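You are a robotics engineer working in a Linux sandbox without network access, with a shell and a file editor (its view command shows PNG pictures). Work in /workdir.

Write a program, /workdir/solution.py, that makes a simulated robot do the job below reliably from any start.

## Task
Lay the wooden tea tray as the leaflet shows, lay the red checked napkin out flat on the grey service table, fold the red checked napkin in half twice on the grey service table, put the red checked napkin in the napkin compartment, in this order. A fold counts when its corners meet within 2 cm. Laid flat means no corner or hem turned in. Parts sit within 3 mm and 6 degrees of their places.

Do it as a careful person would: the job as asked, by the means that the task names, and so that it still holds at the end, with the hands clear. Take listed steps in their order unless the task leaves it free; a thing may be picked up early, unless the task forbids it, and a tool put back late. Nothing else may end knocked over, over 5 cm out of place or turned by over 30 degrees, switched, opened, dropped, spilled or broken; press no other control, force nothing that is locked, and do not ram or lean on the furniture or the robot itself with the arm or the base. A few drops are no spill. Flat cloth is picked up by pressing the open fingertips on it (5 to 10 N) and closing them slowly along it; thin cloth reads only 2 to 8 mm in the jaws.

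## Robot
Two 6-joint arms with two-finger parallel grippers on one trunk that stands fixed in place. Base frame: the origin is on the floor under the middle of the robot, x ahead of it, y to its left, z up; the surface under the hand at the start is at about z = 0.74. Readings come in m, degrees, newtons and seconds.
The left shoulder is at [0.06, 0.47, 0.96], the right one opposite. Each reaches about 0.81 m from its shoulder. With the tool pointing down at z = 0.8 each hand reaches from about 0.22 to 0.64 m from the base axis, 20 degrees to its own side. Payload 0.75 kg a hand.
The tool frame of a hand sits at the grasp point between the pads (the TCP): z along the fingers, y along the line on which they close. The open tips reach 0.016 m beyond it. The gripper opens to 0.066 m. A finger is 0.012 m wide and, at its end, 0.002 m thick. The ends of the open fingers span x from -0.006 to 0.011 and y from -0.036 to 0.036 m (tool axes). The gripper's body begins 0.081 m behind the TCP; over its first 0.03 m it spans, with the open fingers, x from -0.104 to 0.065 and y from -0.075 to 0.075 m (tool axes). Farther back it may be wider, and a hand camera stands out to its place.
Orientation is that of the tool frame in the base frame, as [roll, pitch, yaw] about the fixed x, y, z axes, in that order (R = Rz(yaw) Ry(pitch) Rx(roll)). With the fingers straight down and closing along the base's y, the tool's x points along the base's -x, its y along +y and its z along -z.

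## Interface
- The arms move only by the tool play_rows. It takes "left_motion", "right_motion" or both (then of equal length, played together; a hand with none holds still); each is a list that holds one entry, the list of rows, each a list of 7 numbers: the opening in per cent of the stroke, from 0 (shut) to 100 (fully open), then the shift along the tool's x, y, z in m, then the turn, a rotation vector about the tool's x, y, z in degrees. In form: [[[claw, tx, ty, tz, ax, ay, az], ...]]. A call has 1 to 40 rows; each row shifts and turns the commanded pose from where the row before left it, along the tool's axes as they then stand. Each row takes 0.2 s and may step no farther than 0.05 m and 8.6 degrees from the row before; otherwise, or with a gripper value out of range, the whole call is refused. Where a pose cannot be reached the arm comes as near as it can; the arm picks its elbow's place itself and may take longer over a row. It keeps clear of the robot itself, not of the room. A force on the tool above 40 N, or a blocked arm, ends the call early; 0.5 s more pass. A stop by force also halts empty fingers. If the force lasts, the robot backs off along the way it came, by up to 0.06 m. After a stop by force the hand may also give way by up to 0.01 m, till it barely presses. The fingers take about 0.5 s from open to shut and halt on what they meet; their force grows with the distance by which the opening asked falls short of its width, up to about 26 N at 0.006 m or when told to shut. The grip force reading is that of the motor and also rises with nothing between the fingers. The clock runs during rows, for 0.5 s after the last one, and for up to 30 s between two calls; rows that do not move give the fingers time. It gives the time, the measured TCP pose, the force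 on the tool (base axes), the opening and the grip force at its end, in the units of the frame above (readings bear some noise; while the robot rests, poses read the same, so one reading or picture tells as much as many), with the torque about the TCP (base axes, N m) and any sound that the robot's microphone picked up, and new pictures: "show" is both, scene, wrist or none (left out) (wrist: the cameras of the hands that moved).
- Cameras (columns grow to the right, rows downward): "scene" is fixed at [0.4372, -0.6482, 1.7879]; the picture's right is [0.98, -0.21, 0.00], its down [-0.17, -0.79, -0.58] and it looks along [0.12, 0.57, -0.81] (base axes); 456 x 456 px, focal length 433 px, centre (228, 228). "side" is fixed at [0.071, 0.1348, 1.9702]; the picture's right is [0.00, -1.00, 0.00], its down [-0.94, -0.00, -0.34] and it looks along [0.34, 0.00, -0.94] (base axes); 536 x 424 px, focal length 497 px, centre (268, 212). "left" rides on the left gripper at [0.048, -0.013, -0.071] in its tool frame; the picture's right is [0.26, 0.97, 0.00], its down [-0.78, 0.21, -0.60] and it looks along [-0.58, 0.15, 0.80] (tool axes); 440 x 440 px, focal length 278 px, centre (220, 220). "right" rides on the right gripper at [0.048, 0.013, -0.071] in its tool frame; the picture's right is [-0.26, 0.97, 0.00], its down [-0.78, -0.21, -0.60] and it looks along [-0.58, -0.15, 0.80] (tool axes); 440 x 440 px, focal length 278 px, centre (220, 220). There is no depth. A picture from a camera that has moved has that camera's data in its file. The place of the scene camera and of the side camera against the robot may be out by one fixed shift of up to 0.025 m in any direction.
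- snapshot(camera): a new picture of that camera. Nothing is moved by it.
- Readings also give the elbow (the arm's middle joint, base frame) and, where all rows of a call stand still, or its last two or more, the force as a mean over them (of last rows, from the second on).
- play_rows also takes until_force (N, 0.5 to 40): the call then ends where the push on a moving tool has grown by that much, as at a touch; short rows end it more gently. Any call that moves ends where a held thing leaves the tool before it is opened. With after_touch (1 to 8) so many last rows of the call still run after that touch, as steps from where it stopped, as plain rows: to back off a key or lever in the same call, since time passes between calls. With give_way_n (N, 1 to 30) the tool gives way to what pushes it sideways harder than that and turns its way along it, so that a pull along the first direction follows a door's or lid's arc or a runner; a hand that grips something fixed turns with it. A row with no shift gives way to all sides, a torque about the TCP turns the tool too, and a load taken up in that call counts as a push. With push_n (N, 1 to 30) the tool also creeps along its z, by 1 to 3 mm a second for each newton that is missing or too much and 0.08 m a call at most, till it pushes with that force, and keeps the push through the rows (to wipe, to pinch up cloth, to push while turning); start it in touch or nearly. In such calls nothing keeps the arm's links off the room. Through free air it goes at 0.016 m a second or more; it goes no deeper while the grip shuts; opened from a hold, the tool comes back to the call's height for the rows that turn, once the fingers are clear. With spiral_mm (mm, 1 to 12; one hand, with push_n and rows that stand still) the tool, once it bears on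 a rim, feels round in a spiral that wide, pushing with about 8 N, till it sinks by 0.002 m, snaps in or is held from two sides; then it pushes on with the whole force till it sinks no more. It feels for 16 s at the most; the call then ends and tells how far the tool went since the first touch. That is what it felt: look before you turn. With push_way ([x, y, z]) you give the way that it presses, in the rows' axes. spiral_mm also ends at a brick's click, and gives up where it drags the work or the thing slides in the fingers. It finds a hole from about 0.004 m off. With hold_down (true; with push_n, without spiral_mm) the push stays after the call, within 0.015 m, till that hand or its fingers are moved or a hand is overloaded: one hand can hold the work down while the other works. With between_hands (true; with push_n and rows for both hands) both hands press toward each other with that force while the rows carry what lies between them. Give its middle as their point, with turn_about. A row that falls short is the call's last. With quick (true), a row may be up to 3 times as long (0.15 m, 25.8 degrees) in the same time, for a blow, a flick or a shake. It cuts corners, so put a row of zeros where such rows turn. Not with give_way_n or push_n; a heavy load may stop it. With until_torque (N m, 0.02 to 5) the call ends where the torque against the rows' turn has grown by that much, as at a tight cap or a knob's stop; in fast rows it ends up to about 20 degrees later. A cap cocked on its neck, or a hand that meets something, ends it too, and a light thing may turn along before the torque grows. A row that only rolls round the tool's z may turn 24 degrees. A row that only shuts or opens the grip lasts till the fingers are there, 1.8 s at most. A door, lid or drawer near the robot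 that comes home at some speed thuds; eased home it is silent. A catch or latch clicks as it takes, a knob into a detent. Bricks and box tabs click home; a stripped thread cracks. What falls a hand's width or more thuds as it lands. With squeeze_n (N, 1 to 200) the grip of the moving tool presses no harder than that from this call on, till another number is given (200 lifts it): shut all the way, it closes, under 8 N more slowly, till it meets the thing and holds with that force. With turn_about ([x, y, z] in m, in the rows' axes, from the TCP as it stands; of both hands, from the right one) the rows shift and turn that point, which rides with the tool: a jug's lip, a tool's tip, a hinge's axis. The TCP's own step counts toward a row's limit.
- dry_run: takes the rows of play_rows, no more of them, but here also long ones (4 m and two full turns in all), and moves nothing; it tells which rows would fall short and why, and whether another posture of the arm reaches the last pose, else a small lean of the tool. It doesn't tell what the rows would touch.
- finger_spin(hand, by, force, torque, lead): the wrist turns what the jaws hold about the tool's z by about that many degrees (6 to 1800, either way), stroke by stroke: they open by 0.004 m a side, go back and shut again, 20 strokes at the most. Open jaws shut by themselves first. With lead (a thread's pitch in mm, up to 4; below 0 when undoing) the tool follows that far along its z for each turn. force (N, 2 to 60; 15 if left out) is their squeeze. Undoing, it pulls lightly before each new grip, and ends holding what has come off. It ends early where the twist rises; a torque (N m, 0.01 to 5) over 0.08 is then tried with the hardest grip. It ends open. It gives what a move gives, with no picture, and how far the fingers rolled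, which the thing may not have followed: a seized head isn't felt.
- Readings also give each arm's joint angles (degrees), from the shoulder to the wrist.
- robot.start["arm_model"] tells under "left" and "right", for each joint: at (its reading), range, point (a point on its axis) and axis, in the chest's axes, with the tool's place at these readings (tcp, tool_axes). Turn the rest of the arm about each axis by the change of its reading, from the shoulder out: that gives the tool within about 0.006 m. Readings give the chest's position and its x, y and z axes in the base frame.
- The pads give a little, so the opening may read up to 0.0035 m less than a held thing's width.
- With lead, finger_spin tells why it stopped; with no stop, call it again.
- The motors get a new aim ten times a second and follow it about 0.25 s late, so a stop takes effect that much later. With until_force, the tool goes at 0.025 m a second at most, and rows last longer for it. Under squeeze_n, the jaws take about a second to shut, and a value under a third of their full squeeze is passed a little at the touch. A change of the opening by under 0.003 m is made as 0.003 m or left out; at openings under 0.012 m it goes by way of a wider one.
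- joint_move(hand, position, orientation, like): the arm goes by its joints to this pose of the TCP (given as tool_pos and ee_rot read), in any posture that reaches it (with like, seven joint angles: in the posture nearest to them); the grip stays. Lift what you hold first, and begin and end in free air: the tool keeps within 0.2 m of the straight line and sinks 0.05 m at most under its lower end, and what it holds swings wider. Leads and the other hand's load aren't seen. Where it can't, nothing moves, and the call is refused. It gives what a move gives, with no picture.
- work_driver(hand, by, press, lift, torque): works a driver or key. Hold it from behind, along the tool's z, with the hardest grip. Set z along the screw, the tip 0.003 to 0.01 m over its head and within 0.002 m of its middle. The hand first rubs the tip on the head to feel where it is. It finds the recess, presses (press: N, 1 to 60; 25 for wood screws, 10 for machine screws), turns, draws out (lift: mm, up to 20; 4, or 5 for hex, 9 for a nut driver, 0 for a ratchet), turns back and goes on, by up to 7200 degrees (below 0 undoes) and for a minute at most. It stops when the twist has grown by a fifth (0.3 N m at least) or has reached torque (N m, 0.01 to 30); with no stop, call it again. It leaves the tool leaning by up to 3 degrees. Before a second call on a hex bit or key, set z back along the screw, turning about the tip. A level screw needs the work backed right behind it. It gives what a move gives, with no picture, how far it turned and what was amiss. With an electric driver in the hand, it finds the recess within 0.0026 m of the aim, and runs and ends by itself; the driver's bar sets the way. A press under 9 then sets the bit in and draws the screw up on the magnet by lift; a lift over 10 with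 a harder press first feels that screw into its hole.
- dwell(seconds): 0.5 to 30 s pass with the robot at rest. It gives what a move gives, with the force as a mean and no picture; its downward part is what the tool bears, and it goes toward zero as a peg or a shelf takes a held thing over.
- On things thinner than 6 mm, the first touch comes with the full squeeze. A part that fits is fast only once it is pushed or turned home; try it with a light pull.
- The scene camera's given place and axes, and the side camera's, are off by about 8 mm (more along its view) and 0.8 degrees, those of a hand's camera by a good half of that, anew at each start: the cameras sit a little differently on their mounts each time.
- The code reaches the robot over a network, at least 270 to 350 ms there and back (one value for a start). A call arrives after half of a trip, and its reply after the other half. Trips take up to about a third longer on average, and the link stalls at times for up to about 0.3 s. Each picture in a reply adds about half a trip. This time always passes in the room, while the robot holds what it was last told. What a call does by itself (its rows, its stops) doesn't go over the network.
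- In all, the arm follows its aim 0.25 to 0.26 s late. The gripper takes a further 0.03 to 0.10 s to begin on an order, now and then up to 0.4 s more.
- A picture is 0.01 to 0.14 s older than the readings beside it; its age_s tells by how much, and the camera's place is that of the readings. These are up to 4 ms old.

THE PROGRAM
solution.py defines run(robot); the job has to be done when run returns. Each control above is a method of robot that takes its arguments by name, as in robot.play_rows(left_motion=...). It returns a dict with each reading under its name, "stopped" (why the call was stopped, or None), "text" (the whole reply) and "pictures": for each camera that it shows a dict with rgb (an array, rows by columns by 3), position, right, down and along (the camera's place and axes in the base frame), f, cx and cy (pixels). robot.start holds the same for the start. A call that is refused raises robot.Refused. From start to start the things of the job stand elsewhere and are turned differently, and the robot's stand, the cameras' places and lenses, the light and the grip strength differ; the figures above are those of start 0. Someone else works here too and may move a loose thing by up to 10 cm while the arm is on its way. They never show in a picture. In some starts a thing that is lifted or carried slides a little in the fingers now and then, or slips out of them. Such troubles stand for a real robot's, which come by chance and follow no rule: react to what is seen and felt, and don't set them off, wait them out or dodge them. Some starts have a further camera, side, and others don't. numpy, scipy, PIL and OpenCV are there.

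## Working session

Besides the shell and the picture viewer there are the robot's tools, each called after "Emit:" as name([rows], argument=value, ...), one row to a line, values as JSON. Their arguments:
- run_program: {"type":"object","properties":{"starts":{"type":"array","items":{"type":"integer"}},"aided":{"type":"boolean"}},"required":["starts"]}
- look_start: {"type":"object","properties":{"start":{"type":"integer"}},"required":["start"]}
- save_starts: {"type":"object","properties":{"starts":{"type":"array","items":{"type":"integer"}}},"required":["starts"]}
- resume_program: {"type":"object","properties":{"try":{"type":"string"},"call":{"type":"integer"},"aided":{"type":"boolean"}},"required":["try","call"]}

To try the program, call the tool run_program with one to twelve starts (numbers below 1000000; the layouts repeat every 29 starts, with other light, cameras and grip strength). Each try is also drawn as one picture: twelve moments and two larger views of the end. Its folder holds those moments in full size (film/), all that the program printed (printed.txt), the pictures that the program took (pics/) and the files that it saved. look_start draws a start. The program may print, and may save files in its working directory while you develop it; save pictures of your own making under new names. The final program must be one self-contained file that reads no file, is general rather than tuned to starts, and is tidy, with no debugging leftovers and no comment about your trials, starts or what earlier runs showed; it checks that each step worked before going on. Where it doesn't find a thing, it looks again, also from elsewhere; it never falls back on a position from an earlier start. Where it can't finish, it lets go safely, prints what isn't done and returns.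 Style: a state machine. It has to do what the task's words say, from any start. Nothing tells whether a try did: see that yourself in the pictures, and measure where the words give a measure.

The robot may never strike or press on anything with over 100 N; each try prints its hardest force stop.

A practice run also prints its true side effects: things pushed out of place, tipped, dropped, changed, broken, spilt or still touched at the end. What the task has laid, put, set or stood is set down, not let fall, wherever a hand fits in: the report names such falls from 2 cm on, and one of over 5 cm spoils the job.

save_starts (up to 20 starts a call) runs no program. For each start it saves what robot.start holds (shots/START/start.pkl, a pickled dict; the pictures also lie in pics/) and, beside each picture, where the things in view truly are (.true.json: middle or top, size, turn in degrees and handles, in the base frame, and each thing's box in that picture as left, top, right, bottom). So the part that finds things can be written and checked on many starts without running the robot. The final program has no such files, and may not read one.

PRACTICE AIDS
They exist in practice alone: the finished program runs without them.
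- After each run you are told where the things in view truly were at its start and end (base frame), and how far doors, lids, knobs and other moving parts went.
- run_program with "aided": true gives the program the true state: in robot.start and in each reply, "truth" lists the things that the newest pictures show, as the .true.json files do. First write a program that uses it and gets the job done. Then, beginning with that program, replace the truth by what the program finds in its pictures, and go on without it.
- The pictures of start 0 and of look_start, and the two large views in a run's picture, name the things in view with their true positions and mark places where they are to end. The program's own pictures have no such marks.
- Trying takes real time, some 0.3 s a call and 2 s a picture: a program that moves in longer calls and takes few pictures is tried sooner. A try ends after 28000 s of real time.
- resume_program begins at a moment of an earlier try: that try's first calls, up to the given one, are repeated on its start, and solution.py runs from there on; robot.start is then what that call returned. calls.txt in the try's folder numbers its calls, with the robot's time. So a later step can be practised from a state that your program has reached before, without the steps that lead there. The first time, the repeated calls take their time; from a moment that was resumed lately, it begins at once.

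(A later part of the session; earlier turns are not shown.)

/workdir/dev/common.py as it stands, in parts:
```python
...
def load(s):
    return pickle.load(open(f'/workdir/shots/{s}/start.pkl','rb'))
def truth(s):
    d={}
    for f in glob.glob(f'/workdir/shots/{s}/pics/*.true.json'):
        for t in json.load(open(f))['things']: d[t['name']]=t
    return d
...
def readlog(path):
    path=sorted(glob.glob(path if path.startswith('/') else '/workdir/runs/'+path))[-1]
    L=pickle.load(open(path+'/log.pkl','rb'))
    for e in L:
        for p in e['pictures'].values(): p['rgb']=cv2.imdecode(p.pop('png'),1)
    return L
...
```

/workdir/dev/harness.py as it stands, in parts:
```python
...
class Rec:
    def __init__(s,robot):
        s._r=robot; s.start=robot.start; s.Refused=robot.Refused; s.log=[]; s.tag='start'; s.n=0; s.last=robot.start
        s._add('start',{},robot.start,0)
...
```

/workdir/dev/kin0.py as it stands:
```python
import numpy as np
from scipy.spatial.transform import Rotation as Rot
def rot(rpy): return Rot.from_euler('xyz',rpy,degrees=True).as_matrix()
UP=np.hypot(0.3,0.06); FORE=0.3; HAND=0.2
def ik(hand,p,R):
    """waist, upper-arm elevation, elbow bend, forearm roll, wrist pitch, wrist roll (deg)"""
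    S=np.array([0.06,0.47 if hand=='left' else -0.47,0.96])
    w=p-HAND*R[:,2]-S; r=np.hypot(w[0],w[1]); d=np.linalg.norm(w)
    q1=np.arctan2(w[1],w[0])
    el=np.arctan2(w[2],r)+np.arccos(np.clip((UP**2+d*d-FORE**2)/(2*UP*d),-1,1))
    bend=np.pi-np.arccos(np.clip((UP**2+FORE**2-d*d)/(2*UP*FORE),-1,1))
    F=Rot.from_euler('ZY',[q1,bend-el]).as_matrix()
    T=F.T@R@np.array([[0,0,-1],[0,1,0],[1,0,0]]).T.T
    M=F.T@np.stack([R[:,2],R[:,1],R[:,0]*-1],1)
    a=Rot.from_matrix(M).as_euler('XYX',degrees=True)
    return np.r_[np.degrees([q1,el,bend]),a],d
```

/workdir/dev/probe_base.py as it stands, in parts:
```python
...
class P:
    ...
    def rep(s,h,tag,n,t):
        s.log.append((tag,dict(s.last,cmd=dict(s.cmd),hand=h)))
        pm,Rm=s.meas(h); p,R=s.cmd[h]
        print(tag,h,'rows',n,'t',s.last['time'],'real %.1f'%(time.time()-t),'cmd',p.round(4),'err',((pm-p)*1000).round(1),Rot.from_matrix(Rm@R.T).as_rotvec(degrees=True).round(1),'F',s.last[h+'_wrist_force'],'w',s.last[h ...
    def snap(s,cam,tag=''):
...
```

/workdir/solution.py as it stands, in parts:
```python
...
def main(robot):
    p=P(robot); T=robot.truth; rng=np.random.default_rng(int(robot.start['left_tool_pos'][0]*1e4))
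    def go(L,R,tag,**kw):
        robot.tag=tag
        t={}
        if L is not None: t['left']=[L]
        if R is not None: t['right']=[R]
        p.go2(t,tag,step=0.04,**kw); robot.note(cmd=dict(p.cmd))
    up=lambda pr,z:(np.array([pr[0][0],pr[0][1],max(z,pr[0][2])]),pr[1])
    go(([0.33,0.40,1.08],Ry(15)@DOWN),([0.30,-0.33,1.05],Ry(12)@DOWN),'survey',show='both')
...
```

Emit:
run_program(starts=[40,41,42,43,44,45,46,47,48,49,50,51], aided=true)

```text
start 40: the program crashed; ended at 0 s after 0 calls; force stops 0; side effects: none; picture: runs/005_start40/film.png
truly, at the start (base frame, m): small steel teapot middle [0.554, 0.366, 0.78], turned 119.0 degrees; tea infuser middle [0.407, 0.376, 0.764], turned -174.0 degrees; teapot lid middle [0.228, 0.207, 0.755], turned -99.0 degrees; clay cup middle [0.293, 0.43, 0.771], turned -39.0 degrees; red checked napkin middle [0.421, 0.075, 0.74], its own corners [[0.322, 0.29, 0.741], [0.212, -0.014, 0.741], [0.514, -0.13, 0.741], [0.624, 0.174, 0.741]], 100% lying open; grey service table top [0.52, 0.04, 0.74], turned -90.0 degrees; napkin compartment top [0.319, -0.305, 0.746], turned -90.0 degrees; wooden tea tray middle [0.388, -0.305, 0.753], turned -90.0 degrees; tea tray leaflet middle [0.698, -0.271, 0.873], turned -88.0 degrees
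truly, at the end (base frame, m): small steel teapot middle [0.554, 0.366, 0.78], turned 119.0 degrees; tea infuser middle [0.407, 0.376, 0.764], turned -174.0 degrees; teapot lid middle [0.228, 0.207, 0.755], turned -99.0 degrees; clay cup middle [0.293, 0.43, 0.771], turned -39.0 degrees; red checked napkin middle [0.421, 0.075, 0.74], its own corners [[0.322, 0.29, 0.741], [0.212, -0.014, 0.741], [0.514, -0.13, 0.741], [0.624, 0.174, 0.741]], 100% lying open; grey service table top [0.52, 0.04, 0.74], turned -90.0 degrees; napkin compartment top [0.319, -0.305, 0.746], turned -90.0 degrees; wooden tea tray middle [0.388, -0.305, 0.753], turned -90.0 degrees; tea tray leaflet middle [0.698, -0.271, 0.873], turned -88.0 degrees
Traceback (most recent call last):
  File "/workdir/dev/harness.py", line 26, in run
    r=Rec(robot); out=sys.stdout; f=open('out.txt','w'); sys.stdout=f; t=time.time()
  File "/workdir/dev/harness.py", line 6, in __init__
    s._add('start',{},robot.start,0)
    ~~~~~~^^^^^^^^^^^^^^^^^^^^^^^^^^
  File "/workdir/dev/harness.py", line 15, in _add
    if 'truth' in r: s.truth={**getattr(s,'truth',{}),**{t['name']:t for t in r['truth']}}; s.fresh={t['name']:t for t in r['truth']}
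                             ^^^^^^^^^^^^^^^^^^^^^^^^^^^^^^^^^^^^^^^^^^^^^^^^^^^^^^^^^^^^^
TypeError: 'function' object is not a mapping

start 41: the program crashed; ended at 0 s after 0 calls; force stops 0; side effects: none; picture: runs/005_start41/film.png
truly, at the start (base frame, m): small steel teapot middle [0.331, 0.482, 0.78], turned 155.0 degrees; tea infuser middle [0.491, 0.342, 0.764], turned 35.0 degrees; teapot lid middle [0.369, 0.279, 0.755], turned -64.0 degrees; clay cup middle [0.28, 0.373, 0.771], turned -2.0 degrees; red checked napkin middle [0.395, 0.083, 0.74], its own corners [[0.233, 0.255, 0.741], [0.226, -0.068, 0.741], [0.548, -0.082, 0.741], [0.556, 0.241, 0.741]], 100% lying open; grey service table top [0.52, 0.09, 0.74], turned -90.0 degrees; napkin compartment top [0.319, -0.255, 0.746], turned -90.0 degrees; wooden tea tray middle [0.388, -0.255, 0.753], turned -90.0 degrees
truly, at the end (base frame, m): small steel teapot middle [0.331, 0.482, 0.78], turned 155.0 degrees; tea infuser middle [0.491, 0.342, 0.764], turned 35.0 degrees; teapot lid middle [0.369, 0.279, 0.755], turned -64.0 degrees; clay cup middle [0.28, 0.373, 0.771], turned -2.0 degrees; red checked napkin middle [0.395, 0.083, 0.74], its own corners [[0.233, 0.255, 0.741], [0.226, -0.068, 0.741], [0.548, -0.082, 0.741], [0.556, 0.241, 0.741]], 100% lying open; grey service table top [0.52, 0.09, 0.74], turned -90.0 degrees; napkin compartment top [0.319, -0.255, 0.746], turned -90.0 degrees; wooden tea tray middle [0.388, -0.255, 0.753], turned -90.0 degrees
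Traceback (most recent call last):
  File "/workdir/dev/harness.py", line 26, in run
    r=Rec(robot); out=sys.stdout; f=open('out.txt','w'); sys.stdout=f; t=time.time()
  File "/workdir/dev/harness.py", line 6, in __init__
    s._add('start',{},robot.start,0)
    ~~~~~~^^^^^^^^^^^^^^^^^^^^^^^^^^
  File "/workdir/dev/harness.py", line 15, in _add
    if 'truth' in r: s.truth={**getattr(s,'truth',{}),**{t['name']:t for t in r['truth']}}; s.fresh={t['name']:t for t in r['truth']}
                             ^^^^^^^^^^^^^^^^^^^^^^^^^^^^^^^^^^^^^^^^^^^^^^^^^^^^^^^^^^^^^
TypeError: 'function' object is not a mapping

start 42: the program crashed; ended at 0 s after 0 calls; force stops 0; side effects: none; picture: runs/005_start42/film.png
truly, at the start (base frame, m): small steel teapot middle [0.623, 0.293, 0.78], turned 59.0 degrees; tea infuser middle [0.477, 0.291, 0.764], turned 32.0 degrees; teapot lid middle [0.391, 0.471, 0.755], turned -51.0 degrees; clay cup middle [0.252, 0.272, 0.771], turned -36.0 degrees; red checked napkin middle [0.444, 0.046, 0.74], its own corners [[0.248, 0.178, 0.741], [0.311, -0.138, 0.741], [0.629, -0.081, 0.741], [0.566, 0.235, 0.741]], 100% lying open; grey service table top [0.52, 0.04, 0.74], turned -90.0 degrees; napkin compartment top [0.319, -0.305, 0.746], turned -90.0 degrees; wooden tea tray middle [0.388, -0.305, 0.753], turned -90.0 degrees; tea tray leaflet middle [0.731, -0.226, 0.873], turned -90.0 degrees
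truly, at the end (base frame, m): small steel teapot middle [0.623, 0.293, 0.78], turned 59.0 degrees; tea infuser middle [0.477, 0.291, 0.764], turned 32.0 degrees; teapot lid middle [0.391, 0.471, 0.755], turned -51.0 degrees; clay cup middle [0.252, 0.272, 0.771], turned -36.0 degrees; red checked napkin middle [0.444, 0.046, 0.74], its own corners [[0.248, 0.178, 0.741], [0.311, -0.138, 0.741], [0.629, -0.081, 0.741], [0.566, 0.235, 0.741]], 100% lying open; grey service table top [0.52, 0.04, 0.74], turned -90.0 degrees; napkin compartment top [0.319, -0.305, 0.746], turned -90.0 degrees; wooden tea tray middle [0.388, -0.305, 0.753], turned -90.0 degrees; tea tray leaflet middle [0.731, -0.226, 0.873], turned -90.0 degrees
Traceback (most recent call last):
  File "/workdir/dev/harness.py", line 26, in run
    r=Rec(robot); out=sys.stdout; f=open('out.txt','w'); sys.stdout=f; t=time.time()
  File "/workdir/dev/harness.py", line 6, in __init__
    s._add('start',{},robot.start,0)
    ~~~~~~^^^^^^^^^^^^^^^^^^^^^^^^^^
  File "/workdir/dev/harness.py", line 15, in _add
    if 'truth' in r: s.truth={**getattr(s,'truth',{}),**{t['name']:t for t in r['truth']}}; s.fresh={t['name']:t for t in r['truth']}
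                             ^^^^^^^^^^^^^^^^^^^^^^^^^^^^^^^^^^^^^^^^^^^^^^^^^^^^^^^^^^^^^
TypeError: 'function' object is not a mapping

start 43: the program crashed; ended at 0 s after 0 calls; force stops 0; side effects: none; picture: runs/005_start43/film.png
truly, at the start (base frame, m): small steel teapot middle [0.459, 0.448, 0.78], turned -82.0 degrees; tea infuser middle [0.294, 0.391, 0.764], turned 102.0 degrees; teapot lid middle [0.433, 0.311, 0.755], turned 35.0 degrees; clay cup middle [0.323, 0.486, 0.771], turned -23.0 degrees; red checked napkin middle [0.386, 0.087, 0.74], its own corners [[0.193, 0.219, 0.729], [0.252, -0.097, 0.741], [0.57, -0.041, 0.741], [0.509, 0.276, 0.741]], 100% lying open; grey service table top [0.57, 0.09, 0.74], turned -90.0 degrees; napkin compartment top [0.369, -0.255, 0.746], turned -90.0 degrees; wooden tea tray middle [0.438, -0.255, 0.753], turned -90.0 degrees
truly, at the end (base frame, m): small steel teapot middle [0.459, 0.448, 0.78], turned -82.0 degrees; tea infuser middle [0.294, 0.391, 0.764], turned 102.0 degrees; teapot lid middle [0.433, 0.311, 0.755], turned 35.0 degrees; clay cup middle [0.323, 0.486, 0.771], turned -23.0 degrees; red checked napkin middle [0.386, 0.087, 0.74], its own corners [[0.193, 0.219, 0.729], [0.252, -0.097, 0.741], [0.57, -0.041, 0.741], [0.509, 0.276, 0.741]], 100% lying open; grey service table top [0.57, 0.09, 0.74], turned -90.0 degrees; napkin compartment top [0.369, -0.255, 0.746], turned -90.0 degrees; wooden tea tray middle [0.438, -0.255, 0.753], turned -90.0 degrees
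Traceback (most recent call last):
  File "/workdir/dev/harness.py", line 26, in run
    r=Rec(robot); out=sys.stdout; f=open('out.txt','w'); sys.stdout=f; t=time.time()
  File "/workdir/dev/harness.py", line 6, in __init__
    s._add('start',{},robot.start,0)
    ~~~~~~^^^^^^^^^^^^^^^^^^^^^^^^^^
  File "/workdir/dev/harness.py", line 15, in _add
    if 'truth' in r: s.truth={**getattr(s,'truth',{}),**{t['name']:t for t in r['truth']}}; s.fresh={t['name']:t for t in r['truth']}
                             ^^^^^^^^^^^^^^^^^^^^^^^^^^^^^^^^^^^^^^^^^^^^^^^^^^^^^^^^^^^^^
TypeError: 'function' object is not a mapping

start 44: the program crashed; ended at 0 s after 0 calls; force stops 0; side effects: none; picture: runs/005_start44/film.png
truly, at the start (base frame, m): small steel teapot middle [0.591, 0.38, 0.78], turned -140.0 degrees; tea infuser middle [0.345, 0.328, 0.764], turned -103.0 degrees; teapot lid middle [0.457, 0.404, 0.755], turned -177.0 degrees; clay cup middle [0.439, 0.546, 0.771], turned 44.0 degrees; red checked napkin middle [0.467, 0.069, 0.74], its own corners [[0.267, 0.196, 0.741], [0.339, -0.119, 0.741], [0.655, -0.053, 0.746], [0.583, 0.262, 0.741]], 100% lying open; grey service table top [0.57, 0.09, 0.74], turned -90.0 degrees; napkin compartment top [0.369, -0.255, 0.746], turned -90.0 degrees; wooden tea tray middle [0.438, -0.255, 0.753], turned -90.0 degrees
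truly, at the end (base frame, m): small steel teapot middle [0.591, 0.38, 0.78], turned -140.0 degrees; tea infuser middle [0.345, 0.328, 0.764], turned -103.0 degrees; teapot lid middle [0.457, 0.404, 0.755], turned -177.0 degrees; clay cup middle [0.439, 0.546, 0.771], turned 44.0 degrees; red checked napkin middle [0.467, 0.069, 0.74], its own corners [[0.267, 0.196, 0.741], [0.339, -0.119, 0.741], [0.655, -0.053, 0.746], [0.583, 0.262, 0.741]], 100% lying open; grey service table top [0.57, 0.09, 0.74], turned -90.0 degrees; napkin compartment top [0.369, -0.255, 0.746], turned -90.0 degrees; wooden tea tray middle [0.438, -0.255, 0.753], turned -90.0 degrees
Traceback (most recent call last):
  File "/workdir/dev/harness.py", line 26, in run
    r=Rec(robot); out=sys.stdout; f=open('out.txt','w'); sys.stdout=f; t=time.time()
  File "/workdir/dev/harness.py", line 6, in __init__
    s._add('start',{},robot.start,0)
    ~~~~~~^^^^^^^^^^^^^^^^^^^^^^^^^^
  File "/workdir/dev/harness.py", line 15, in _add
    if 'truth' in r: s.truth={**getattr(s,'truth',{}),**{t['name']:t for t in r['truth']}}; s.fresh={t['name']:t for t in r['truth']}
                             ^^^^^^^^^^^^^^^^^^^^^^^^^^^^^^^^^^^^^^^^^^^^^^^^^^^^^^^^^^^^^
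TypeError: 'function' object is not a mapping

start 45: the program crashed; ended at 0 s after 0 calls; force stops 0; side effects: none; picture: runs/005_start45/film.png
truly, at the start (base frame, m): small steel teapot middle [0.455, 0.462, 0.78], turned 22.0 degrees; tea infuser middle [0.442, 0.28, 0.764], turned -171.0 degrees; teapot lid middle [0.23, 0.309, 0.755], turned -72.0 degrees; clay cup middle [0.353, 0.308, 0.771], turned -106.0 degrees; red checked napkin middle [0.442, 0.073, 0.74], its own corners [[0.253, 0.215, 0.741], [0.3, -0.104, 0.741], [0.62, -0.064, 0.741], [0.573, 0.256, 0.741]], 100% lying open; grey service table top [0.52, 0.04, 0.74], turned -90.0 degrees; napkin compartment top [0.319, -0.305, 0.746], turned -90.0 degrees; wooden tea tray middle [0.388, -0.305, 0.753], turned -90.0 degrees; tea tray leaflet middle [0.72, -0.075, 0.873], turned -87.0 degrees
truly, at the end (base frame, m): small steel teapot middle [0.455, 0.462, 0.78], turned 22.0 degrees; tea infuser middle [0.442, 0.28, 0.764], turned -171.0 degrees; teapot lid middle [0.23, 0.309, 0.755], turned -72.0 degrees; clay cup middle [0.353, 0.308, 0.771], turned -106.0 degrees; red checked napkin middle [0.442, 0.073, 0.74], its own corners [[0.253, 0.215, 0.741], [0.3, -0.104, 0.741], [0.62, -0.064, 0.741], [0.573, 0.256, 0.741]], 100% lying open; grey service table top [0.52, 0.04, 0.74], turned -90.0 degrees; napkin compartment top [0.319, -0.305, 0.746], turned -90.0 degrees; wooden tea tray middle [0.388, -0.305, 0.753], turned -90.0 degrees; tea tray leaflet middle [0.72, -0.075, 0.873], turned -87.0 degrees
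Traceback (most recent call last):
  File "/workdir/dev/harness.py", line 26, in run
    r=Rec(robot); out=sys.stdout; f=open('out.txt','w'); sys.stdout=f; t=time.time()
  File "/workdir/dev/harness.py", line 6, in __init__
    s._add('start',{},robot.start,0)
    ~~~~~~^^^^^^^^^^^^^^^^^^^^^^^^^^
  File "/workdir/dev/harness.py", line 15, in _add
    if 'truth' in r: s.truth={**getattr(s,'truth',{}),**{t['name']:t for t in r['truth']}}; s.fresh={t['name']:t for t in r['truth']}
                             ^^^^^^^^^^^^^^^^^^^^^^^^^^^^^^^^^^^^^^^^^^^^^^^^^^^^^^^^^^^^^
TypeError: 'function' object is not a mapping

start 46: the program crashed; ended at 0 s after 0 calls; force stops 0; side effects: none; picture: runs/005_start46/film.png
truly, at the start (base frame, m): small steel teapot middle [0.604, 0.325, 0.78], turned -82.0 degrees; tea infuser middle [0.387, 0.353, 0.764], turned -89.0 degrees; teapot lid middle [0.368, 0.518, 0.755], turned 15.0 degrees; clay cup middle [0.497, 0.596, 0.771], turned 27.0 degrees; red checked napkin middle [0.412, 0.103, 0.74], its own corners [[0.209, 0.225, 0.74], [0.289, -0.088, 0.741], [0.604, -0.014, 0.741], [0.523, 0.299, 0.741]], 100% lying open; grey service table top [0.57, 0.09, 0.74], turned -90.0 degrees; napkin compartment top [0.369, -0.255, 0.746], turned -90.0 degrees; wooden tea tray middle [0.438, -0.255, 0.753], turned -90.0 degrees
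truly, at the end (base frame, m): small steel teapot middle [0.604, 0.325, 0.78], turned -82.0 degrees; tea infuser middle [0.387, 0.353, 0.764], turned -89.0 degrees; teapot lid middle [0.368, 0.518, 0.755], turned 15.0 degrees; clay cup middle [0.497, 0.596, 0.771], turned 27.0 degrees; red checked napkin middle [0.412, 0.103, 0.74], its own corners [[0.209, 0.225, 0.74], [0.289, -0.088, 0.741], [0.604, -0.014, 0.741], [0.523, 0.299, 0.741]], 100% lying open; grey service table top [0.57, 0.09, 0.74], turned -90.0 degrees; napkin compartment top [0.369, -0.255, 0.746], turned -90.0 degrees; wooden tea tray middle [0.438, -0.255, 0.753], turned -90.0 degrees
Traceback (most recent call last):
  File "/workdir/dev/harness.py", line 26, in run
    r=Rec(robot); out=sys.stdout; f=open('out.txt','w'); sys.stdout=f; t=time.time()
  File "/workdir/dev/harness.py", line 6, in __init__
    s._add('start',{},robot.start,0)
    ~~~~~~^^^^^^^^^^^^^^^^^^^^^^^^^^
  File "/workdir/dev/harness.py", line 15, in _add
    if 'truth' in r: s.truth={**getattr(s,'truth',{}),**{t['name']:t for t in r['truth']}}; s.fresh={t['name']:t for t in r['truth']}
                             ^^^^^^^^^^^^^^^^^^^^^^^^^^^^^^^^^^^^^^^^^^^^^^^^^^^^^^^^^^^^^
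TypeError: 'function' object is not a mapping

start 47: the program crashed; ended at 0 s after 0 calls; force stops 0; side effects: none; picture: runs/005_start47/film.png
truly, at the start (base frame, m): small steel teapot middle [0.497, 0.481, 0.78], turned 83.0 degrees; tea infuser middle [0.475, 0.278, 0.764], turned 87.0 degrees; teapot lid middle [0.439, 0.614, 0.755], turned -130.0 degrees; clay cup middle [0.295, 0.311, 0.771], turned -60.0 degrees; red checked napkin middle [0.394, 0.062, 0.74], its own corners [[0.315, 0.284, 0.741], [0.189, -0.007, 0.715], [0.465, -0.132, 0.771], [0.604, 0.142, 0.741]], 100% lying open; grey service table top [0.57, 0.09, 0.74], turned -90.0 degrees; napkin compartment top [0.369, -0.255, 0.746], turned -90.0 degrees; wooden tea tray middle [0.438, -0.255, 0.753], turned -90.0 degrees
truly, at the end (base frame, m): small steel teapot middle [0.497, 0.481, 0.78], turned 83.0 degrees; tea infuser middle [0.475, 0.278, 0.764], turned 87.0 degrees; teapot lid middle [0.439, 0.614, 0.755], turned -130.0 degrees; clay cup middle [0.295, 0.311, 0.771], turned -60.0 degrees; red checked napkin middle [0.394, 0.062, 0.74], its own corners [[0.315, 0.284, 0.741], [0.189, -0.007, 0.715], [0.465, -0.132, 0.771], [0.604, 0.142, 0.741]], 100% lying open; grey service table top [0.57, 0.09, 0.74], turned -90.0 degrees; napkin compartment top [0.369, -0.255, 0.746], turned -90.0 degrees; wooden tea tray middle [0.438, -0.255, 0.753], turned -90.0 degrees
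Traceback (most recent call last):
  File "/workdir/dev/harness.py", line 26, in run
    r=Rec(robot); out=sys.stdout; f=open('out.txt','w'); sys.stdout=f; t=time.time()
  File "/workdir/dev/harness.py", line 6, in __init__
    s._add('start',{},robot.start,0)
    ~~~~~~^^^^^^^^^^^^^^^^^^^^^^^^^^
  File "/workdir/dev/harness.py", line 15, in _add
    if 'truth' in r: s.truth={**getattr(s,'truth',{}),**{t['name']:t for t in r['truth']}}; s.fresh={t['name']:t for t in r['truth']}
                             ^^^^^^^^^^^^^^^^^^^^^^^^^^^^^^^^^^^^^^^^^^^^^^^^^^^^^^^^^^^^^
TypeError: 'function' object is not a mapping

start 48: the program crashed; ended at 0 s after 0 calls; force stops 0; side effects: none; picture: runs/005_start48/film.png
truly, at the start (base frame, m): small steel teapot middle [0.494, 0.3, 0.78], turned 102.0 degrees; tea infuser middle [0.303, 0.369, 0.764], turned -129.0 degrees; teapot lid middle [0.369, 0.232, 0.755], turned -118.0 degrees; clay cup middle [0.473, 0.531, 0.771], turned 20.0 degrees; red checked napkin middle [0.452, 0.025, 0.74], its own corners [[0.278, 0.184, 0.741], [0.295, -0.139, 0.741], [0.618, -0.128, 0.741], [0.6, 0.195, 0.741]], 100% lying open; grey service table top [0.57, 0.04, 0.74], turned -90.0 degrees; napkin compartment top [0.369, -0.305, 0.746], turned -90.0 degrees; wooden tea tray middle [0.438, -0.305, 0.753], turned -90.0 degrees
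truly, at the end (base frame, m): small steel teapot middle [0.494, 0.3, 0.78], turned 102.0 degrees; tea infuser middle [0.303, 0.369, 0.764], turned -129.0 degrees; teapot lid middle [0.369, 0.232, 0.755], turned -118.0 degrees; clay cup middle [0.473, 0.531, 0.771], turned 20.0 degrees; red checked napkin middle [0.452, 0.025, 0.74], its own corners [[0.278, 0.184, 0.741], [0.295, -0.139, 0.741], [0.618, -0.128, 0.741], [0.6, 0.195, 0.741]], 100% lying open; grey service table top [0.57, 0.04, 0.74], turned -90.0 degrees; napkin compartment top [0.369, -0.305, 0.746], turned -90.0 degrees; wooden tea tray middle [0.438, -0.305, 0.753], turned -90.0 degrees
Traceback (most recent call last):
  File "/workdir/dev/harness.py", line 26, in run
    r=Rec(robot); out=sys.stdout; f=open('out.txt','w'); sys.stdout=f; t=time.time()
  File "/workdir/dev/harness.py", line 6, in __init__
    s._add('start',{},robot.start,0)
    ~~~~~~^^^^^^^^^^^^^^^^^^^^^^^^^^
  File "/workdir/dev/harness.py", line 15, in _add
    if 'truth' in r: s.truth={**getattr(s,'truth',{}),**{t['name']:t for t in r['truth']}}; s.fresh={t['name']:t for t in r['truth']}
                             ^^^^^^^^^^^^^^^^^^^^^^^^^^^^^^^^^^^^^^^^^^^^^^^^^^^^^^^^^^^^^
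TypeError: 'function' object is not a mapping

start 49: the program crashed; ended at 0 s after 0 calls; force stops 0; side effects: none; picture: runs/005_start49/film.png
truly, at the start (base frame, m): small steel teapot middle [0.459, 0.215, 0.78], turned 3.0 degrees; tea infuser middle [0.386, 0.431, 0.764], turned -5.0 degrees; teapot lid middle [0.298, 0.382, 0.755], turned -87.0 degrees; clay cup middle [0.388, 0.331, 0.771], turned 57.0 degrees; red checked napkin middle [0.396, 0.002, 0.74], its own corners [[0.203, 0.14, 0.741], [0.258, -0.179, 0.741], [0.578, -0.131, 0.741], [0.523, 0.188, 0.741]], 100% lying open; grey service table top [0.52, 0.04, 0.74], turned -90.0 degrees; napkin compartment top [0.319, -0.305, 0.746], turned -90.0 degrees; wooden tea tray middle [0.388, -0.305, 0.753], turned -90.0 degrees
truly, at the end (base frame, m): small steel teapot middle [0.459, 0.215, 0.78], turned 3.0 degrees; tea infuser middle [0.386, 0.431, 0.764], turned -5.0 degrees; teapot lid middle [0.298, 0.382, 0.755], turned -87.0 degrees; clay cup middle [0.388, 0.331, 0.771], turned 57.0 degrees; red checked napkin middle [0.396, 0.002, 0.74], its own corners [[0.203, 0.14, 0.741], [0.258, -0.179, 0.741], [0.578, -0.131, 0.741], [0.523, 0.188, 0.741]], 100% lying open; grey service table top [0.52, 0.04, 0.74], turned -90.0 degrees; napkin compartment top [0.319, -0.305, 0.746], turned -90.0 degrees; wooden tea tray middle [0.388, -0.305, 0.753], turned -90.0 degrees
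Traceback (most recent call last):
  File "/workdir/dev/harness.py", line 26, in run
    r=Rec(robot); out=sys.stdout; f=open('out.txt','w'); sys.stdout=f; t=time.time()
  File "/workdir/dev/harness.py", line 6, in __init__
    s._add('start',{},robot.start,0)
    ~~~~~~^^^^^^^^^^^^^^^^^^^^^^^^^^
  File "/workdir/dev/harness.py", line 15, in _add
    if 'truth' in r: s.truth={**getattr(s,'truth',{}),**{t['name']:t for t in r['truth']}}; s.fresh={t['name']:t for t in r['truth']}
                             ^^^^^^^^^^^^^^^^^^^^^^^^^^^^^^^^^^^^^^^^^^^^^^^^^^^^^^^^^^^^^
TypeError: 'function' object is not a mapping

start 50: the program crashed; ended at 0 s after 0 calls; force stops 0; side effects: none; picture: runs/005_start50/film.png
truly, at the start (base frame, m): small steel teapot middle [0.552, 0.508, 0.78], turned -7.0 degrees; tea infuser middle [0.471, 0.34, 0.764], turned 47.0 degrees; teapot lid middle [0.632, 0.29, 0.755], turned 68.0 degrees; clay cup middle [0.289, 0.48, 0.771], turned 123.0 degrees; red checked napkin middle [0.453, 0.127, 0.74], its own corners [[0.279, 0.287, 0.741], [0.294, -0.035, 0.741], [0.617, -0.027, 0.741], [0.602, 0.296, 0.741]], 100% lying open; grey service table top [0.57, 0.09, 0.74], turned -90.0 degrees; napkin compartment top [0.369, -0.255, 0.746], turned -90.0 degrees; wooden tea tray middle [0.438, -0.255, 0.753], turned -90.0 degrees; tea tray leaflet middle [0.768, 0.002, 0.873], turned -86.0 degrees
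truly, at the end (base frame, m): small steel teapot middle [0.552, 0.508, 0.78], turned -7.0 degrees; tea infuser middle [0.471, 0.34, 0.764], turned 47.0 degrees; teapot lid middle [0.632, 0.29, 0.755], turned 68.0 degrees; clay cup middle [0.289, 0.48, 0.771], turned 123.0 degrees; red checked napkin middle [0.453, 0.127, 0.74], its own corners [[0.279, 0.287, 0.741], [0.294, -0.035, 0.741], [0.617, -0.027, 0.741], [0.602, 0.296, 0.741]], 100% lying open; grey service table top [0.57, 0.09, 0.74], turned -90.0 degrees; napkin compartment top [0.369, -0.255, 0.746], turned -90.0 degrees; wooden tea tray middle [0.438, -0.255, 0.753], turned -90.0 degrees; tea tray leaflet middle [0.768, 0.002, 0.873], turned -86.0 degrees
Traceback (most recent call last):
  File "/workdir/dev/harness.py", line 26, in run
    r=Rec(robot); out=sys.stdout; f=open('out.txt','w'); sys.stdout=f; t=time.time()
  File "/workdir/dev/harness.py", line 6, in __init__
    s._add('start',{},robot.start,0)
    ~~~~~~^^^^^^^^^^^^^^^^^^^^^^^^^^
  File "/workdir/dev/harness.py", line 15, in _add
    if 'truth' in r: s.truth={**getattr(s,'truth',{}),**{t['name']:t for t in r['truth']}}; s.fresh={t['name']:t for t in r['truth']}
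                             ^^^^^^^^^^^^^^^^^^^^^^^^^^^^^^^^^^^^^^^^^^^^^^^^^^^^^^^^^^^^^
TypeError: 'function' object is not a mapping

start 51: the program crashed; ended at 0 s after 0 calls; force stops 0; side effects: none; picture: runs/005_start51/film.png
truly, at the start (base frame, m): small steel teapot middle [0.684, 0.429, 0.78], turned -37.0 degrees; tea infuser middle [0.368, 0.281, 0.764], turned 69.0 degrees; teapot lid middle [0.535, 0.402, 0.755], turned -135.0 degrees; clay cup middle [0.379, 0.424, 0.771], turned 13.0 degrees; red checked napkin middle [0.406, 0.08, 0.74], its own corners [[0.249, 0.257, 0.741], [0.233, -0.066, 0.741], [0.555, -0.089, 0.741], [0.571, 0.233, 0.741]], 100% lying open; grey service table top [0.57, 0.09, 0.74], turned -90.0 degrees; napkin compartment top [0.369, -0.255, 0.746], turned -90.0 degrees; wooden tea tray middle [0.438, -0.255, 0.753], turned -90.0 degrees; tea tray leaflet middle [0.741, -0.134, 0.873], turned -87.0 degrees
truly, at the end (base frame, m): small steel teapot middle [0.684, 0.429, 0.78], turned -37.0 degrees; tea infuser middle [0.368, 0.281, 0.764], turned 69.0 degrees; teapot lid middle [0.535, 0.402, 0.755], turned -135.0 degrees; clay cup middle [0.379, 0.424, 0.771], turned 13.0 degrees; red checked napkin middle [0.406, 0.08, 0.74], its own corners [[0.249, 0.257, 0.741], [0.233, -0.066, 0.741], [0.555, -0.089, 0.741], [0.571, 0.233, 0.741]], 100% lying open; grey service table top [0.57, 0.09, 0.74], turned -90.0 degrees; napkin compartment top [0.369, -0.255, 0.746], turned -90.0 degrees; wooden tea tray middle [0.438, -0.255, 0.753], turned -90.0 degrees; tea tray leaflet middle [0.741, -0.134, 0.873], turned -87.0 degrees
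Traceback (most recent call last):
  File "/workdir/dev/harness.py", line 26, in run
    r=Rec(robot); out=sys.stdout; f=open('out.txt','w'); sys.stdout=f; t=time.time()
  File "/workdir/dev/harness.py", line 6, in __init__
    s._add('start',{},robot.start,0)
    ~~~~~~^^^^^^^^^^^^^^^^^^^^^^^^^^
  File "/workdir/dev/harness.py", line 15, in _add
    if 'truth' in r: s.truth={**getattr(s,'truth',{}),**{t['name']:t for t in r['truth']}}; s.fresh={t['name']:t for t in r['truth']}
                             ^^^^^^^^^^^^^^^^^^^^^^^^^^^^^^^^^^^^^^^^^^^^^^^^^^^^^^^^^^^^^
TypeError: 'function' object is not a mapping
```

```bash
du -sh /workdir/runs; df -h /workdir
```

```text
157M	/workdir/runs
Filesystem      Size  Used Avail Use% Mounted on
/dev/vda        252G  1.7G   80G   3% /
```

```bash
cd /workdir/dev; sed -i "s/s._r=robot; s.start/s._r=robot; s.truth={}; s.fresh={}; s.start/; s/\*\*getattr(s,'truth',{})/**s.truth/" harness.py
cat > mock.py <<'E'
"""Smoke test: perfect arms, start pictures only."""
import sys, runpy, os, copy
from common import *
from scipy.spatial.transform import Rotation as Rot
class Refused(Exception): pass
class Mock:
    Refused=Refused
    def __init__(s,k):
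        s.start=load(k); s.start['truth']=list(truth(k).values()); s.s=dict(s.start); s.n=0
        s.cam={h:None for h in('left','right')}
    def reply(s,cams):
        r={k:v for k,v in s.s.items() if k!='arm_model'}; r['pictures']={c:s.start['pictures'][c] for c in cams}; r['text']='time'; s.n+=1
        assert s.n<3000
        return r
    def play_rows(s,left_motion=None,right_motion=None,show='none',**kw):
        import json; json.dumps([left_motion,right_motion,kw]); moved=[]
        if left_motion and right_motion: assert len(left_motion[0])==len(right_motion[0])
        for h,m in(('left',left_motion),('right',right_motion)):
            if not m: continue
            moved.append(h); assert 1<=len(m[0])<=40,len(m[0])
            p=np.array(s.s[h+'_tool_pos']); R=Rot.from_euler('xyz',s.s[h+'_ee_rot'],degrees=True)
            for r in m[0]:
                assert 0<=r[0]<=100 and np.linalg.norm(r[1:4])<=0.05 and np.linalg.norm(r[4:])<=8.6,r
                p=p+R.apply(r[1:4]); R=R*Rot.from_rotvec(r[4:],degrees=True)
            s.s[h+'_tool_pos']=list(p); s.s[h+'_ee_rot']=list(R.as_euler('xyz',degrees=True)); s.s[h+'_grip_width']=max(r[0]*0.00066,0.002)
        s.s['time']+=0.2*len(m[0] if m else left_motion[0])+0.8
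        return s.reply({'none':[],'wrist':moved,'both':moved+['scene'],'scene':['scene']}[show])
    def snapshot(s,camera): return s.reply([camera])
    def dwell(s,seconds): return s.reply([])
    def joint_move(s,hand,position,orientation,like=None):
        s.s[hand+'_tool_pos']=list(position); s.s[hand+'_ee_rot']=list(orientation); return s.reply([])
os.makedirs('/tmp/mock',exist_ok=True); os.chdir('/tmp/mock')
m=Mock(int(sys.argv[1]) if len(sys.argv)>1 else 0); runpy.run_path('/workdir/solution.py')['run'](m); print('calls',m.n,'time',m.s['time'])
E
python3 mock.py 3; rm -rf /workdir/runs/005_*
```

```text
   nap [[0.298, 0.195, 0.741], [0.291, -0.128, 0.741], [0.613, -0.142, 0.741], [0.621, 0.181, 0.741]] 0.742 1.0 | real 1
calls 59 time 76.8
```

Emit:
run_program(starts=[40,41,44,47,49,53,55,61], aided=true)

```text
start 40: the program ran to its end; ended at 87 s after 59 calls; force stops 0; side effects: none; picture: runs/006_start40/film.png
truly, at the start (base frame, m): small steel teapot middle [0.554, 0.366, 0.78], turned 119.0 degrees; tea infuser middle [0.407, 0.376, 0.764], turned -174.0 degrees; teapot lid middle [0.228, 0.207, 0.755], turned -99.0 degrees; clay cup middle [0.293, 0.43, 0.771], turned -39.0 degrees; red checked napkin middle [0.421, 0.075, 0.74], its own corners [[0.322, 0.29, 0.741], [0.212, -0.014, 0.741], [0.514, -0.13, 0.741], [0.624, 0.174, 0.741]], 100% lying open; grey service table top [0.52, 0.04, 0.74], turned -90.0 degrees; napkin compartment top [0.319, -0.305, 0.746], turned -90.0 degrees; wooden tea tray middle [0.388, -0.305, 0.753], turned -90.0 degrees; tea tray leaflet middle [0.698, -0.271, 0.873], turned -88.0 degrees
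truly, at the end (base frame, m): small steel teapot middle [0.554, 0.366, 0.78], turned 119.0 degrees; tea infuser middle [0.407, 0.376, 0.764], turned -174.0 degrees; teapot lid middle [0.228, 0.207, 0.755], turned -99.0 degrees; clay cup middle [0.219, 0.391, 0.771], turned -38.0 degrees; red checked napkin middle [0.421, 0.075, 0.74], its own corners [[0.322, 0.29, 0.741], [0.212, -0.014, 0.741], [0.514, -0.13, 0.741], [0.624, 0.174, 0.741]], 100% lying open; grey service table top [0.52, 0.04, 0.74], turned -90.0 degrees; napkin compartment top [0.319, -0.305, 0.746], turned -90.0 degrees; wooden tea tray middle [0.388, -0.305, 0.753], turned -90.0 degrees; tea tray leaflet middle [0.698, -0.271, 0.873], turned -88.0 degrees
   nap [[0.322, 0.29, 0.741], [0.212, -0.014, 0.741], [0.514, -0.13, 0.741], [0.624, 0.174, 0.741]] 0.742 1.0 | real 119

start 41: the program ran to its end; ended at 89 s after 59 calls; force stops 0; side effects: none; picture: runs/006_start41/film.png
truly, at the start (base frame, m): small steel teapot middle [0.331, 0.482, 0.78], turned 155.0 degrees; tea infuser middle [0.491, 0.342, 0.764], turned 35.0 degrees; teapot lid middle [0.369, 0.279, 0.755], turned -64.0 degrees; clay cup middle [0.28, 0.373, 0.771], turned -2.0 degrees; red checked napkin middle [0.395, 0.083, 0.74], its own corners [[0.233, 0.255, 0.741], [0.226, -0.068, 0.741], [0.548, -0.082, 0.741], [0.556, 0.241, 0.741]], 100% lying open; grey service table top [0.52, 0.09, 0.74], turned -90.0 degrees; napkin compartment top [0.319, -0.255, 0.746], turned -90.0 degrees; wooden tea tray middle [0.388, -0.255, 0.753], turned -90.0 degrees
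truly, at the end (base frame, m): small steel teapot middle [0.331, 0.482, 0.78], turned 155.0 degrees; tea infuser middle [0.491, 0.342, 0.764], turned 35.0 degrees; teapot lid middle [0.369, 0.279, 0.755], turned -64.0 degrees; clay cup middle [0.28, 0.373, 0.771], turned -2.0 degrees; red checked napkin middle [0.395, 0.083, 0.74], its own corners [[0.233, 0.255, 0.741], [0.226, -0.068, 0.741], [0.548, -0.082, 0.741], [0.556, 0.241, 0.741]], 100% lying open; grey service table top [0.52, 0.09, 0.74], turned -90.0 degrees; napkin compartment top [0.319, -0.255, 0.746], turned -90.0 degrees; wooden tea tray middle [0.388, -0.255, 0.753], turned -90.0 degrees; tea tray leaflet middle [0.727, -0.086, 0.873], turned -83.0 degrees
   nap [[0.233, 0.255, 0.741], [0.226, -0.068, 0.741], [0.548, -0.082, 0.741], [0.556, 0.241, 0.741]] 0.742 1.0 | real 112

start 44: the program ran to its end; ended at 89 s after 59 calls; force stops 0; side effects: none; picture: runs/006_start44/film.png
truly, at the start (base frame, m): small steel teapot middle [0.591, 0.38, 0.78], turned -140.0 degrees; tea infuser middle [0.345, 0.328, 0.764], turned -103.0 degrees; teapot lid middle [0.457, 0.404, 0.755], turned -177.0 degrees; clay cup middle [0.439, 0.546, 0.771], turned 44.0 degrees; red checked napkin middle [0.467, 0.069, 0.74], its own corners [[0.267, 0.196, 0.741], [0.339, -0.119, 0.741], [0.655, -0.053, 0.746], [0.583, 0.262, 0.741]], 100% lying open; grey service table top [0.57, 0.09, 0.74], turned -90.0 degrees; napkin compartment top [0.369, -0.255, 0.746], turned -90.0 degrees; wooden tea tray middle [0.438, -0.255, 0.753], turned -90.0 degrees
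truly, at the end (base frame, m): small steel teapot middle [0.591, 0.38, 0.78], turned -140.0 degrees; tea infuser middle [0.345, 0.328, 0.764], turned -103.0 degrees; teapot lid middle [0.457, 0.404, 0.755], turned -177.0 degrees; clay cup middle [0.439, 0.546, 0.771], turned 44.0 degrees; red checked napkin middle [0.467, 0.069, 0.74], its own corners [[0.267, 0.196, 0.741], [0.339, -0.119, 0.741], [0.655, -0.053, 0.746], [0.583, 0.262, 0.741]], 100% lying open; grey service table top [0.57, 0.09, 0.74], turned -90.0 degrees; napkin compartment top [0.369, -0.255, 0.746], turned -90.0 degrees; wooden tea tray middle [0.438, -0.255, 0.753], turned -90.0 degrees; tea tray leaflet middle [0.745, -0.227, 0.873], turned -87.0 degrees
   nap [[0.267, 0.196, 0.741], [0.339, -0.119, 0.741], [0.655, -0.053, 0.746], [0.583, 0.262, 0.741]] 0.746 1.0 | real 122

start 47: the program ran to its end; ended at 100 s after 59 calls; force stops 0; side effects: none; picture: runs/006_start47/film.png
truly, at the start (base frame, m): small steel teapot middle [0.497, 0.481, 0.78], turned 83.0 degrees; tea infuser middle [0.475, 0.278, 0.764], turned 87.0 degrees; teapot lid middle [0.439, 0.614, 0.755], turned -130.0 degrees; clay cup middle [0.295, 0.311, 0.771], turned -60.0 degrees; red checked napkin middle [0.394, 0.062, 0.74], its own corners [[0.315, 0.284, 0.741], [0.189, -0.007, 0.715], [0.465, -0.132, 0.771], [0.604, 0.142, 0.741]], 100% lying open; grey service table top [0.57, 0.09, 0.74], turned -90.0 degrees; napkin compartment top [0.369, -0.255, 0.746], turned -90.0 degrees; wooden tea tray middle [0.438, -0.255, 0.753], turned -90.0 degrees
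truly, at the end (base frame, m): small steel teapot middle [0.497, 0.481, 0.78], turned 83.0 degrees; tea infuser middle [0.475, 0.278, 0.764], turned 87.0 degrees; teapot lid middle [0.439, 0.614, 0.755], turned -130.0 degrees; clay cup middle [0.295, 0.311, 0.771], turned -60.0 degrees; red checked napkin middle [0.394, 0.062, 0.74], its own corners [[0.315, 0.284, 0.741], [0.189, -0.007, 0.715], [0.465, -0.132, 0.771], [0.604, 0.142, 0.741]], 100% lying open; grey service table top [0.57, 0.09, 0.74], turned -90.0 degrees; napkin compartment top [0.369, -0.255, 0.746], turned -90.0 degrees; wooden tea tray middle [0.438, -0.255, 0.753], turned -90.0 degrees; tea tray leaflet middle [0.729, -0.23, 0.873], turned -90.0 degrees
   nap [[0.315, 0.284, 0.741], [0.189, -0.007, 0.715], [0.465, -0.132, 0.771], [0.604, 0.142, 0.741]] 0.771 1.0 | real 132

start 49: the program ran to its end; ended at 94 s after 59 calls; force stops 0; side effects: none; picture: runs/006_start49/film.png
truly, at the start (base frame, m): small steel teapot middle [0.459, 0.215, 0.78], turned 3.0 degrees; tea infuser middle [0.386, 0.431, 0.764], turned -5.0 degrees; teapot lid middle [0.298, 0.382, 0.755], turned -87.0 degrees; clay cup middle [0.388, 0.331, 0.771], turned 57.0 degrees; red checked napkin middle [0.396, 0.002, 0.74], its own corners [[0.203, 0.14, 0.741], [0.258, -0.179, 0.741], [0.578, -0.131, 0.741], [0.523, 0.188, 0.741]], 100% lying open; grey service table top [0.52, 0.04, 0.74], turned -90.0 degrees; napkin compartment top [0.319, -0.305, 0.746], turned -90.0 degrees; wooden tea tray middle [0.388, -0.305, 0.753], turned -90.0 degrees
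truly, at the end (base frame, m): small steel teapot middle [0.459, 0.215, 0.78], turned 3.0 degrees; tea infuser middle [0.386, 0.431, 0.764], turned -5.0 degrees; teapot lid middle [0.298, 0.382, 0.755], turned -87.0 degrees; clay cup middle [0.388, 0.331, 0.771], turned 57.0 degrees; red checked napkin middle [0.396, 0.002, 0.74], its own corners [[0.203, 0.14, 0.741], [0.258, -0.179, 0.741], [0.578, -0.131, 0.741], [0.523, 0.188, 0.741]], 100% lying open; grey service table top [0.52, 0.04, 0.74], turned -90.0 degrees; napkin compartment top [0.319, -0.305, 0.746], turned -90.0 degrees; wooden tea tray middle [0.388, -0.305, 0.753], turned -90.0 degrees; tea tray leaflet middle [0.727, -0.256, 0.873], turned -98.0 degrees
   nap [[0.203, 0.14, 0.741], [0.258, -0.179, 0.741], [0.578, -0.131, 0.741], [0.523, 0.188, 0.741]] 0.742 1.0 | real 128

start 53: the program ran to its end; ended at 92 s after 59 calls; force stops 0; side effects: none; picture: runs/006_start53/film.png
truly, at the start (base frame, m): small steel teapot middle [0.588, 0.442, 0.78], turned 53.0 degrees; tea infuser middle [0.51, 0.288, 0.764], turned 6.0 degrees; teapot lid middle [0.339, 0.27, 0.755], turned -105.0 degrees; clay cup middle [0.45, 0.42, 0.771], turned -104.0 degrees; red checked napkin middle [0.435, 0.051, 0.741], its own corners [[0.327, 0.257, 0.755], [0.231, -0.048, 0.741], [0.538, -0.149, 0.741], [0.632, 0.159, 0.741]], 100% lying open; grey service table top [0.52, 0.04, 0.74], turned -90.0 degrees; napkin compartment top [0.319, -0.305, 0.746], turned -90.0 degrees; wooden tea tray middle [0.388, -0.305, 0.753], turned -90.0 degrees
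truly, at the end (base frame, m): small steel teapot middle [0.588, 0.442, 0.78], turned 53.0 degrees; tea infuser middle [0.51, 0.288, 0.764], turned 6.0 degrees; teapot lid middle [0.339, 0.27, 0.755], turned -105.0 degrees; clay cup middle [0.45, 0.42, 0.771], turned -104.0 degrees; red checked napkin middle [0.435, 0.051, 0.741], its own corners [[0.327, 0.257, 0.755], [0.231, -0.048, 0.741], [0.538, -0.149, 0.741], [0.632, 0.159, 0.741]], 100% lying open; grey service table top [0.52, 0.04, 0.74], turned -90.0 degrees; napkin compartment top [0.319, -0.305, 0.746], turned -90.0 degrees; wooden tea tray middle [0.388, -0.305, 0.753], turned -90.0 degrees; tea tray leaflet middle [0.697, -0.17, 0.873], turned -91.0 degrees
   nap [[0.327, 0.257, 0.755], [0.231, -0.048, 0.741], [0.538, -0.149, 0.741], [0.632, 0.159, 0.741]] 0.755 1.0 | real 124

start 55: the program ran to its end; ended at 91 s after 59 calls; force stops 0; side effects: none; picture: runs/006_start55/film.png
truly, at the start (base frame, m): small steel teapot middle [0.636, 0.304, 0.78], turned -27.0 degrees; tea infuser middle [0.452, 0.38, 0.764], turned -48.0 degrees; teapot lid middle [0.402, 0.245, 0.755], turned 105.0 degrees; clay cup middle [0.494, 0.513, 0.771], turned -38.0 degrees; red checked napkin middle [0.466, 0.053, 0.741], its own corners [[0.382, 0.26, 0.777], [0.255, -0.024, 0.74], [0.547, -0.157, 0.741], [0.673, 0.141, 0.741]], 100% lying open; grey service table top [0.62, 0.04, 0.74], turned -90.0 degrees; napkin compartment top [0.419, -0.305, 0.746], turned -90.0 degrees
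truly, at the end (base frame, m): small steel teapot middle [0.636, 0.304, 0.78], turned -27.0 degrees; tea infuser middle [0.452, 0.38, 0.764], turned -48.0 degrees; teapot lid middle [0.402, 0.245, 0.755], turned 105.0 degrees; clay cup middle [0.494, 0.513, 0.771], turned -38.0 degrees; red checked napkin middle [0.466, 0.053, 0.741], its own corners [[0.382, 0.26, 0.777], [0.255, -0.024, 0.74], [0.547, -0.157, 0.741], [0.673, 0.141, 0.741]], 100% lying open; grey service table top [0.62, 0.04, 0.74], turned -90.0 degrees; napkin compartment top [0.419, -0.305, 0.746], turned -90.0 degrees; wooden tea tray middle [0.488, -0.305, 0.753], turned -90.0 degrees; tea tray leaflet middle [0.815, -0.263, 0.873], turned -99.0 degrees
   nap [[0.382, 0.26, 0.777], [0.255, -0.024, 0.74], [0.547, -0.157, 0.741], [0.673, 0.141, 0.741]] 0.778 1.0 | real 124

start 61: the program ran to its end; ended at 95 s after 59 calls; force stops 0; side effects: none; picture: runs/006_start61/film.png
truly, at the start (base frame, m): small steel teapot middle [0.762, 0.454, 0.78], turned 132.0 degrees; tea infuser middle [0.436, 0.349, 0.764], turned -46.0 degrees; teapot lid middle [0.539, 0.218, 0.755], turned -156.0 degrees; clay cup middle [0.579, 0.334, 0.771], turned -178.0 degrees; red checked napkin middle [0.46, 0.023, 0.74], its own corners [[0.298, 0.195, 0.741], [0.291, -0.128, 0.741], [0.613, -0.142, 0.741], [0.621, 0.181, 0.741]], 100% lying open; grey service table top [0.62, 0.04, 0.74], turned -90.0 degrees; napkin compartment top [0.419, -0.305, 0.746], turned -90.0 degrees; wooden tea tray middle [0.488, -0.305, 0.753], turned -90.0 degrees
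truly, at the end (base frame, m): small steel teapot middle [0.762, 0.454, 0.78], turned 132.0 degrees; tea infuser middle [0.436, 0.349, 0.764], turned -46.0 degrees; teapot lid middle [0.539, 0.218, 0.755], turned -156.0 degrees; clay cup middle [0.579, 0.334, 0.771], turned -178.0 degrees; red checked napkin middle [0.46, 0.023, 0.74], its own corners [[0.298, 0.195, 0.741], [0.291, -0.128, 0.741], [0.613, -0.142, 0.741], [0.621, 0.181, 0.741]], 100% lying open; grey service table top [0.62, 0.04, 0.74], turned -90.0 degrees; napkin compartment top [0.419, -0.305, 0.746], turned -90.0 degrees; wooden tea tray middle [0.488, -0.305, 0.753], turned -90.0 degrees; tea tray leaflet middle [0.837, -0.204, 0.873], turned -85.0 degrees
   nap [[0.298, 0.195, 0.741], [0.291, -0.128, 0.741], [0.613, -0.142, 0.741], [0.621, 0.181, 0.741]] 0.742 1.0 | real 115
```

```bash
du -sh /workdir/runs; ls /workdir/runs
```

```text
278M	/workdir/runs
003_start0
004_start1
004_start21
004_start3
006_start40
006_start41
006_start44
006_start47
006_start49
006_start53
006_start55
006_start61
```

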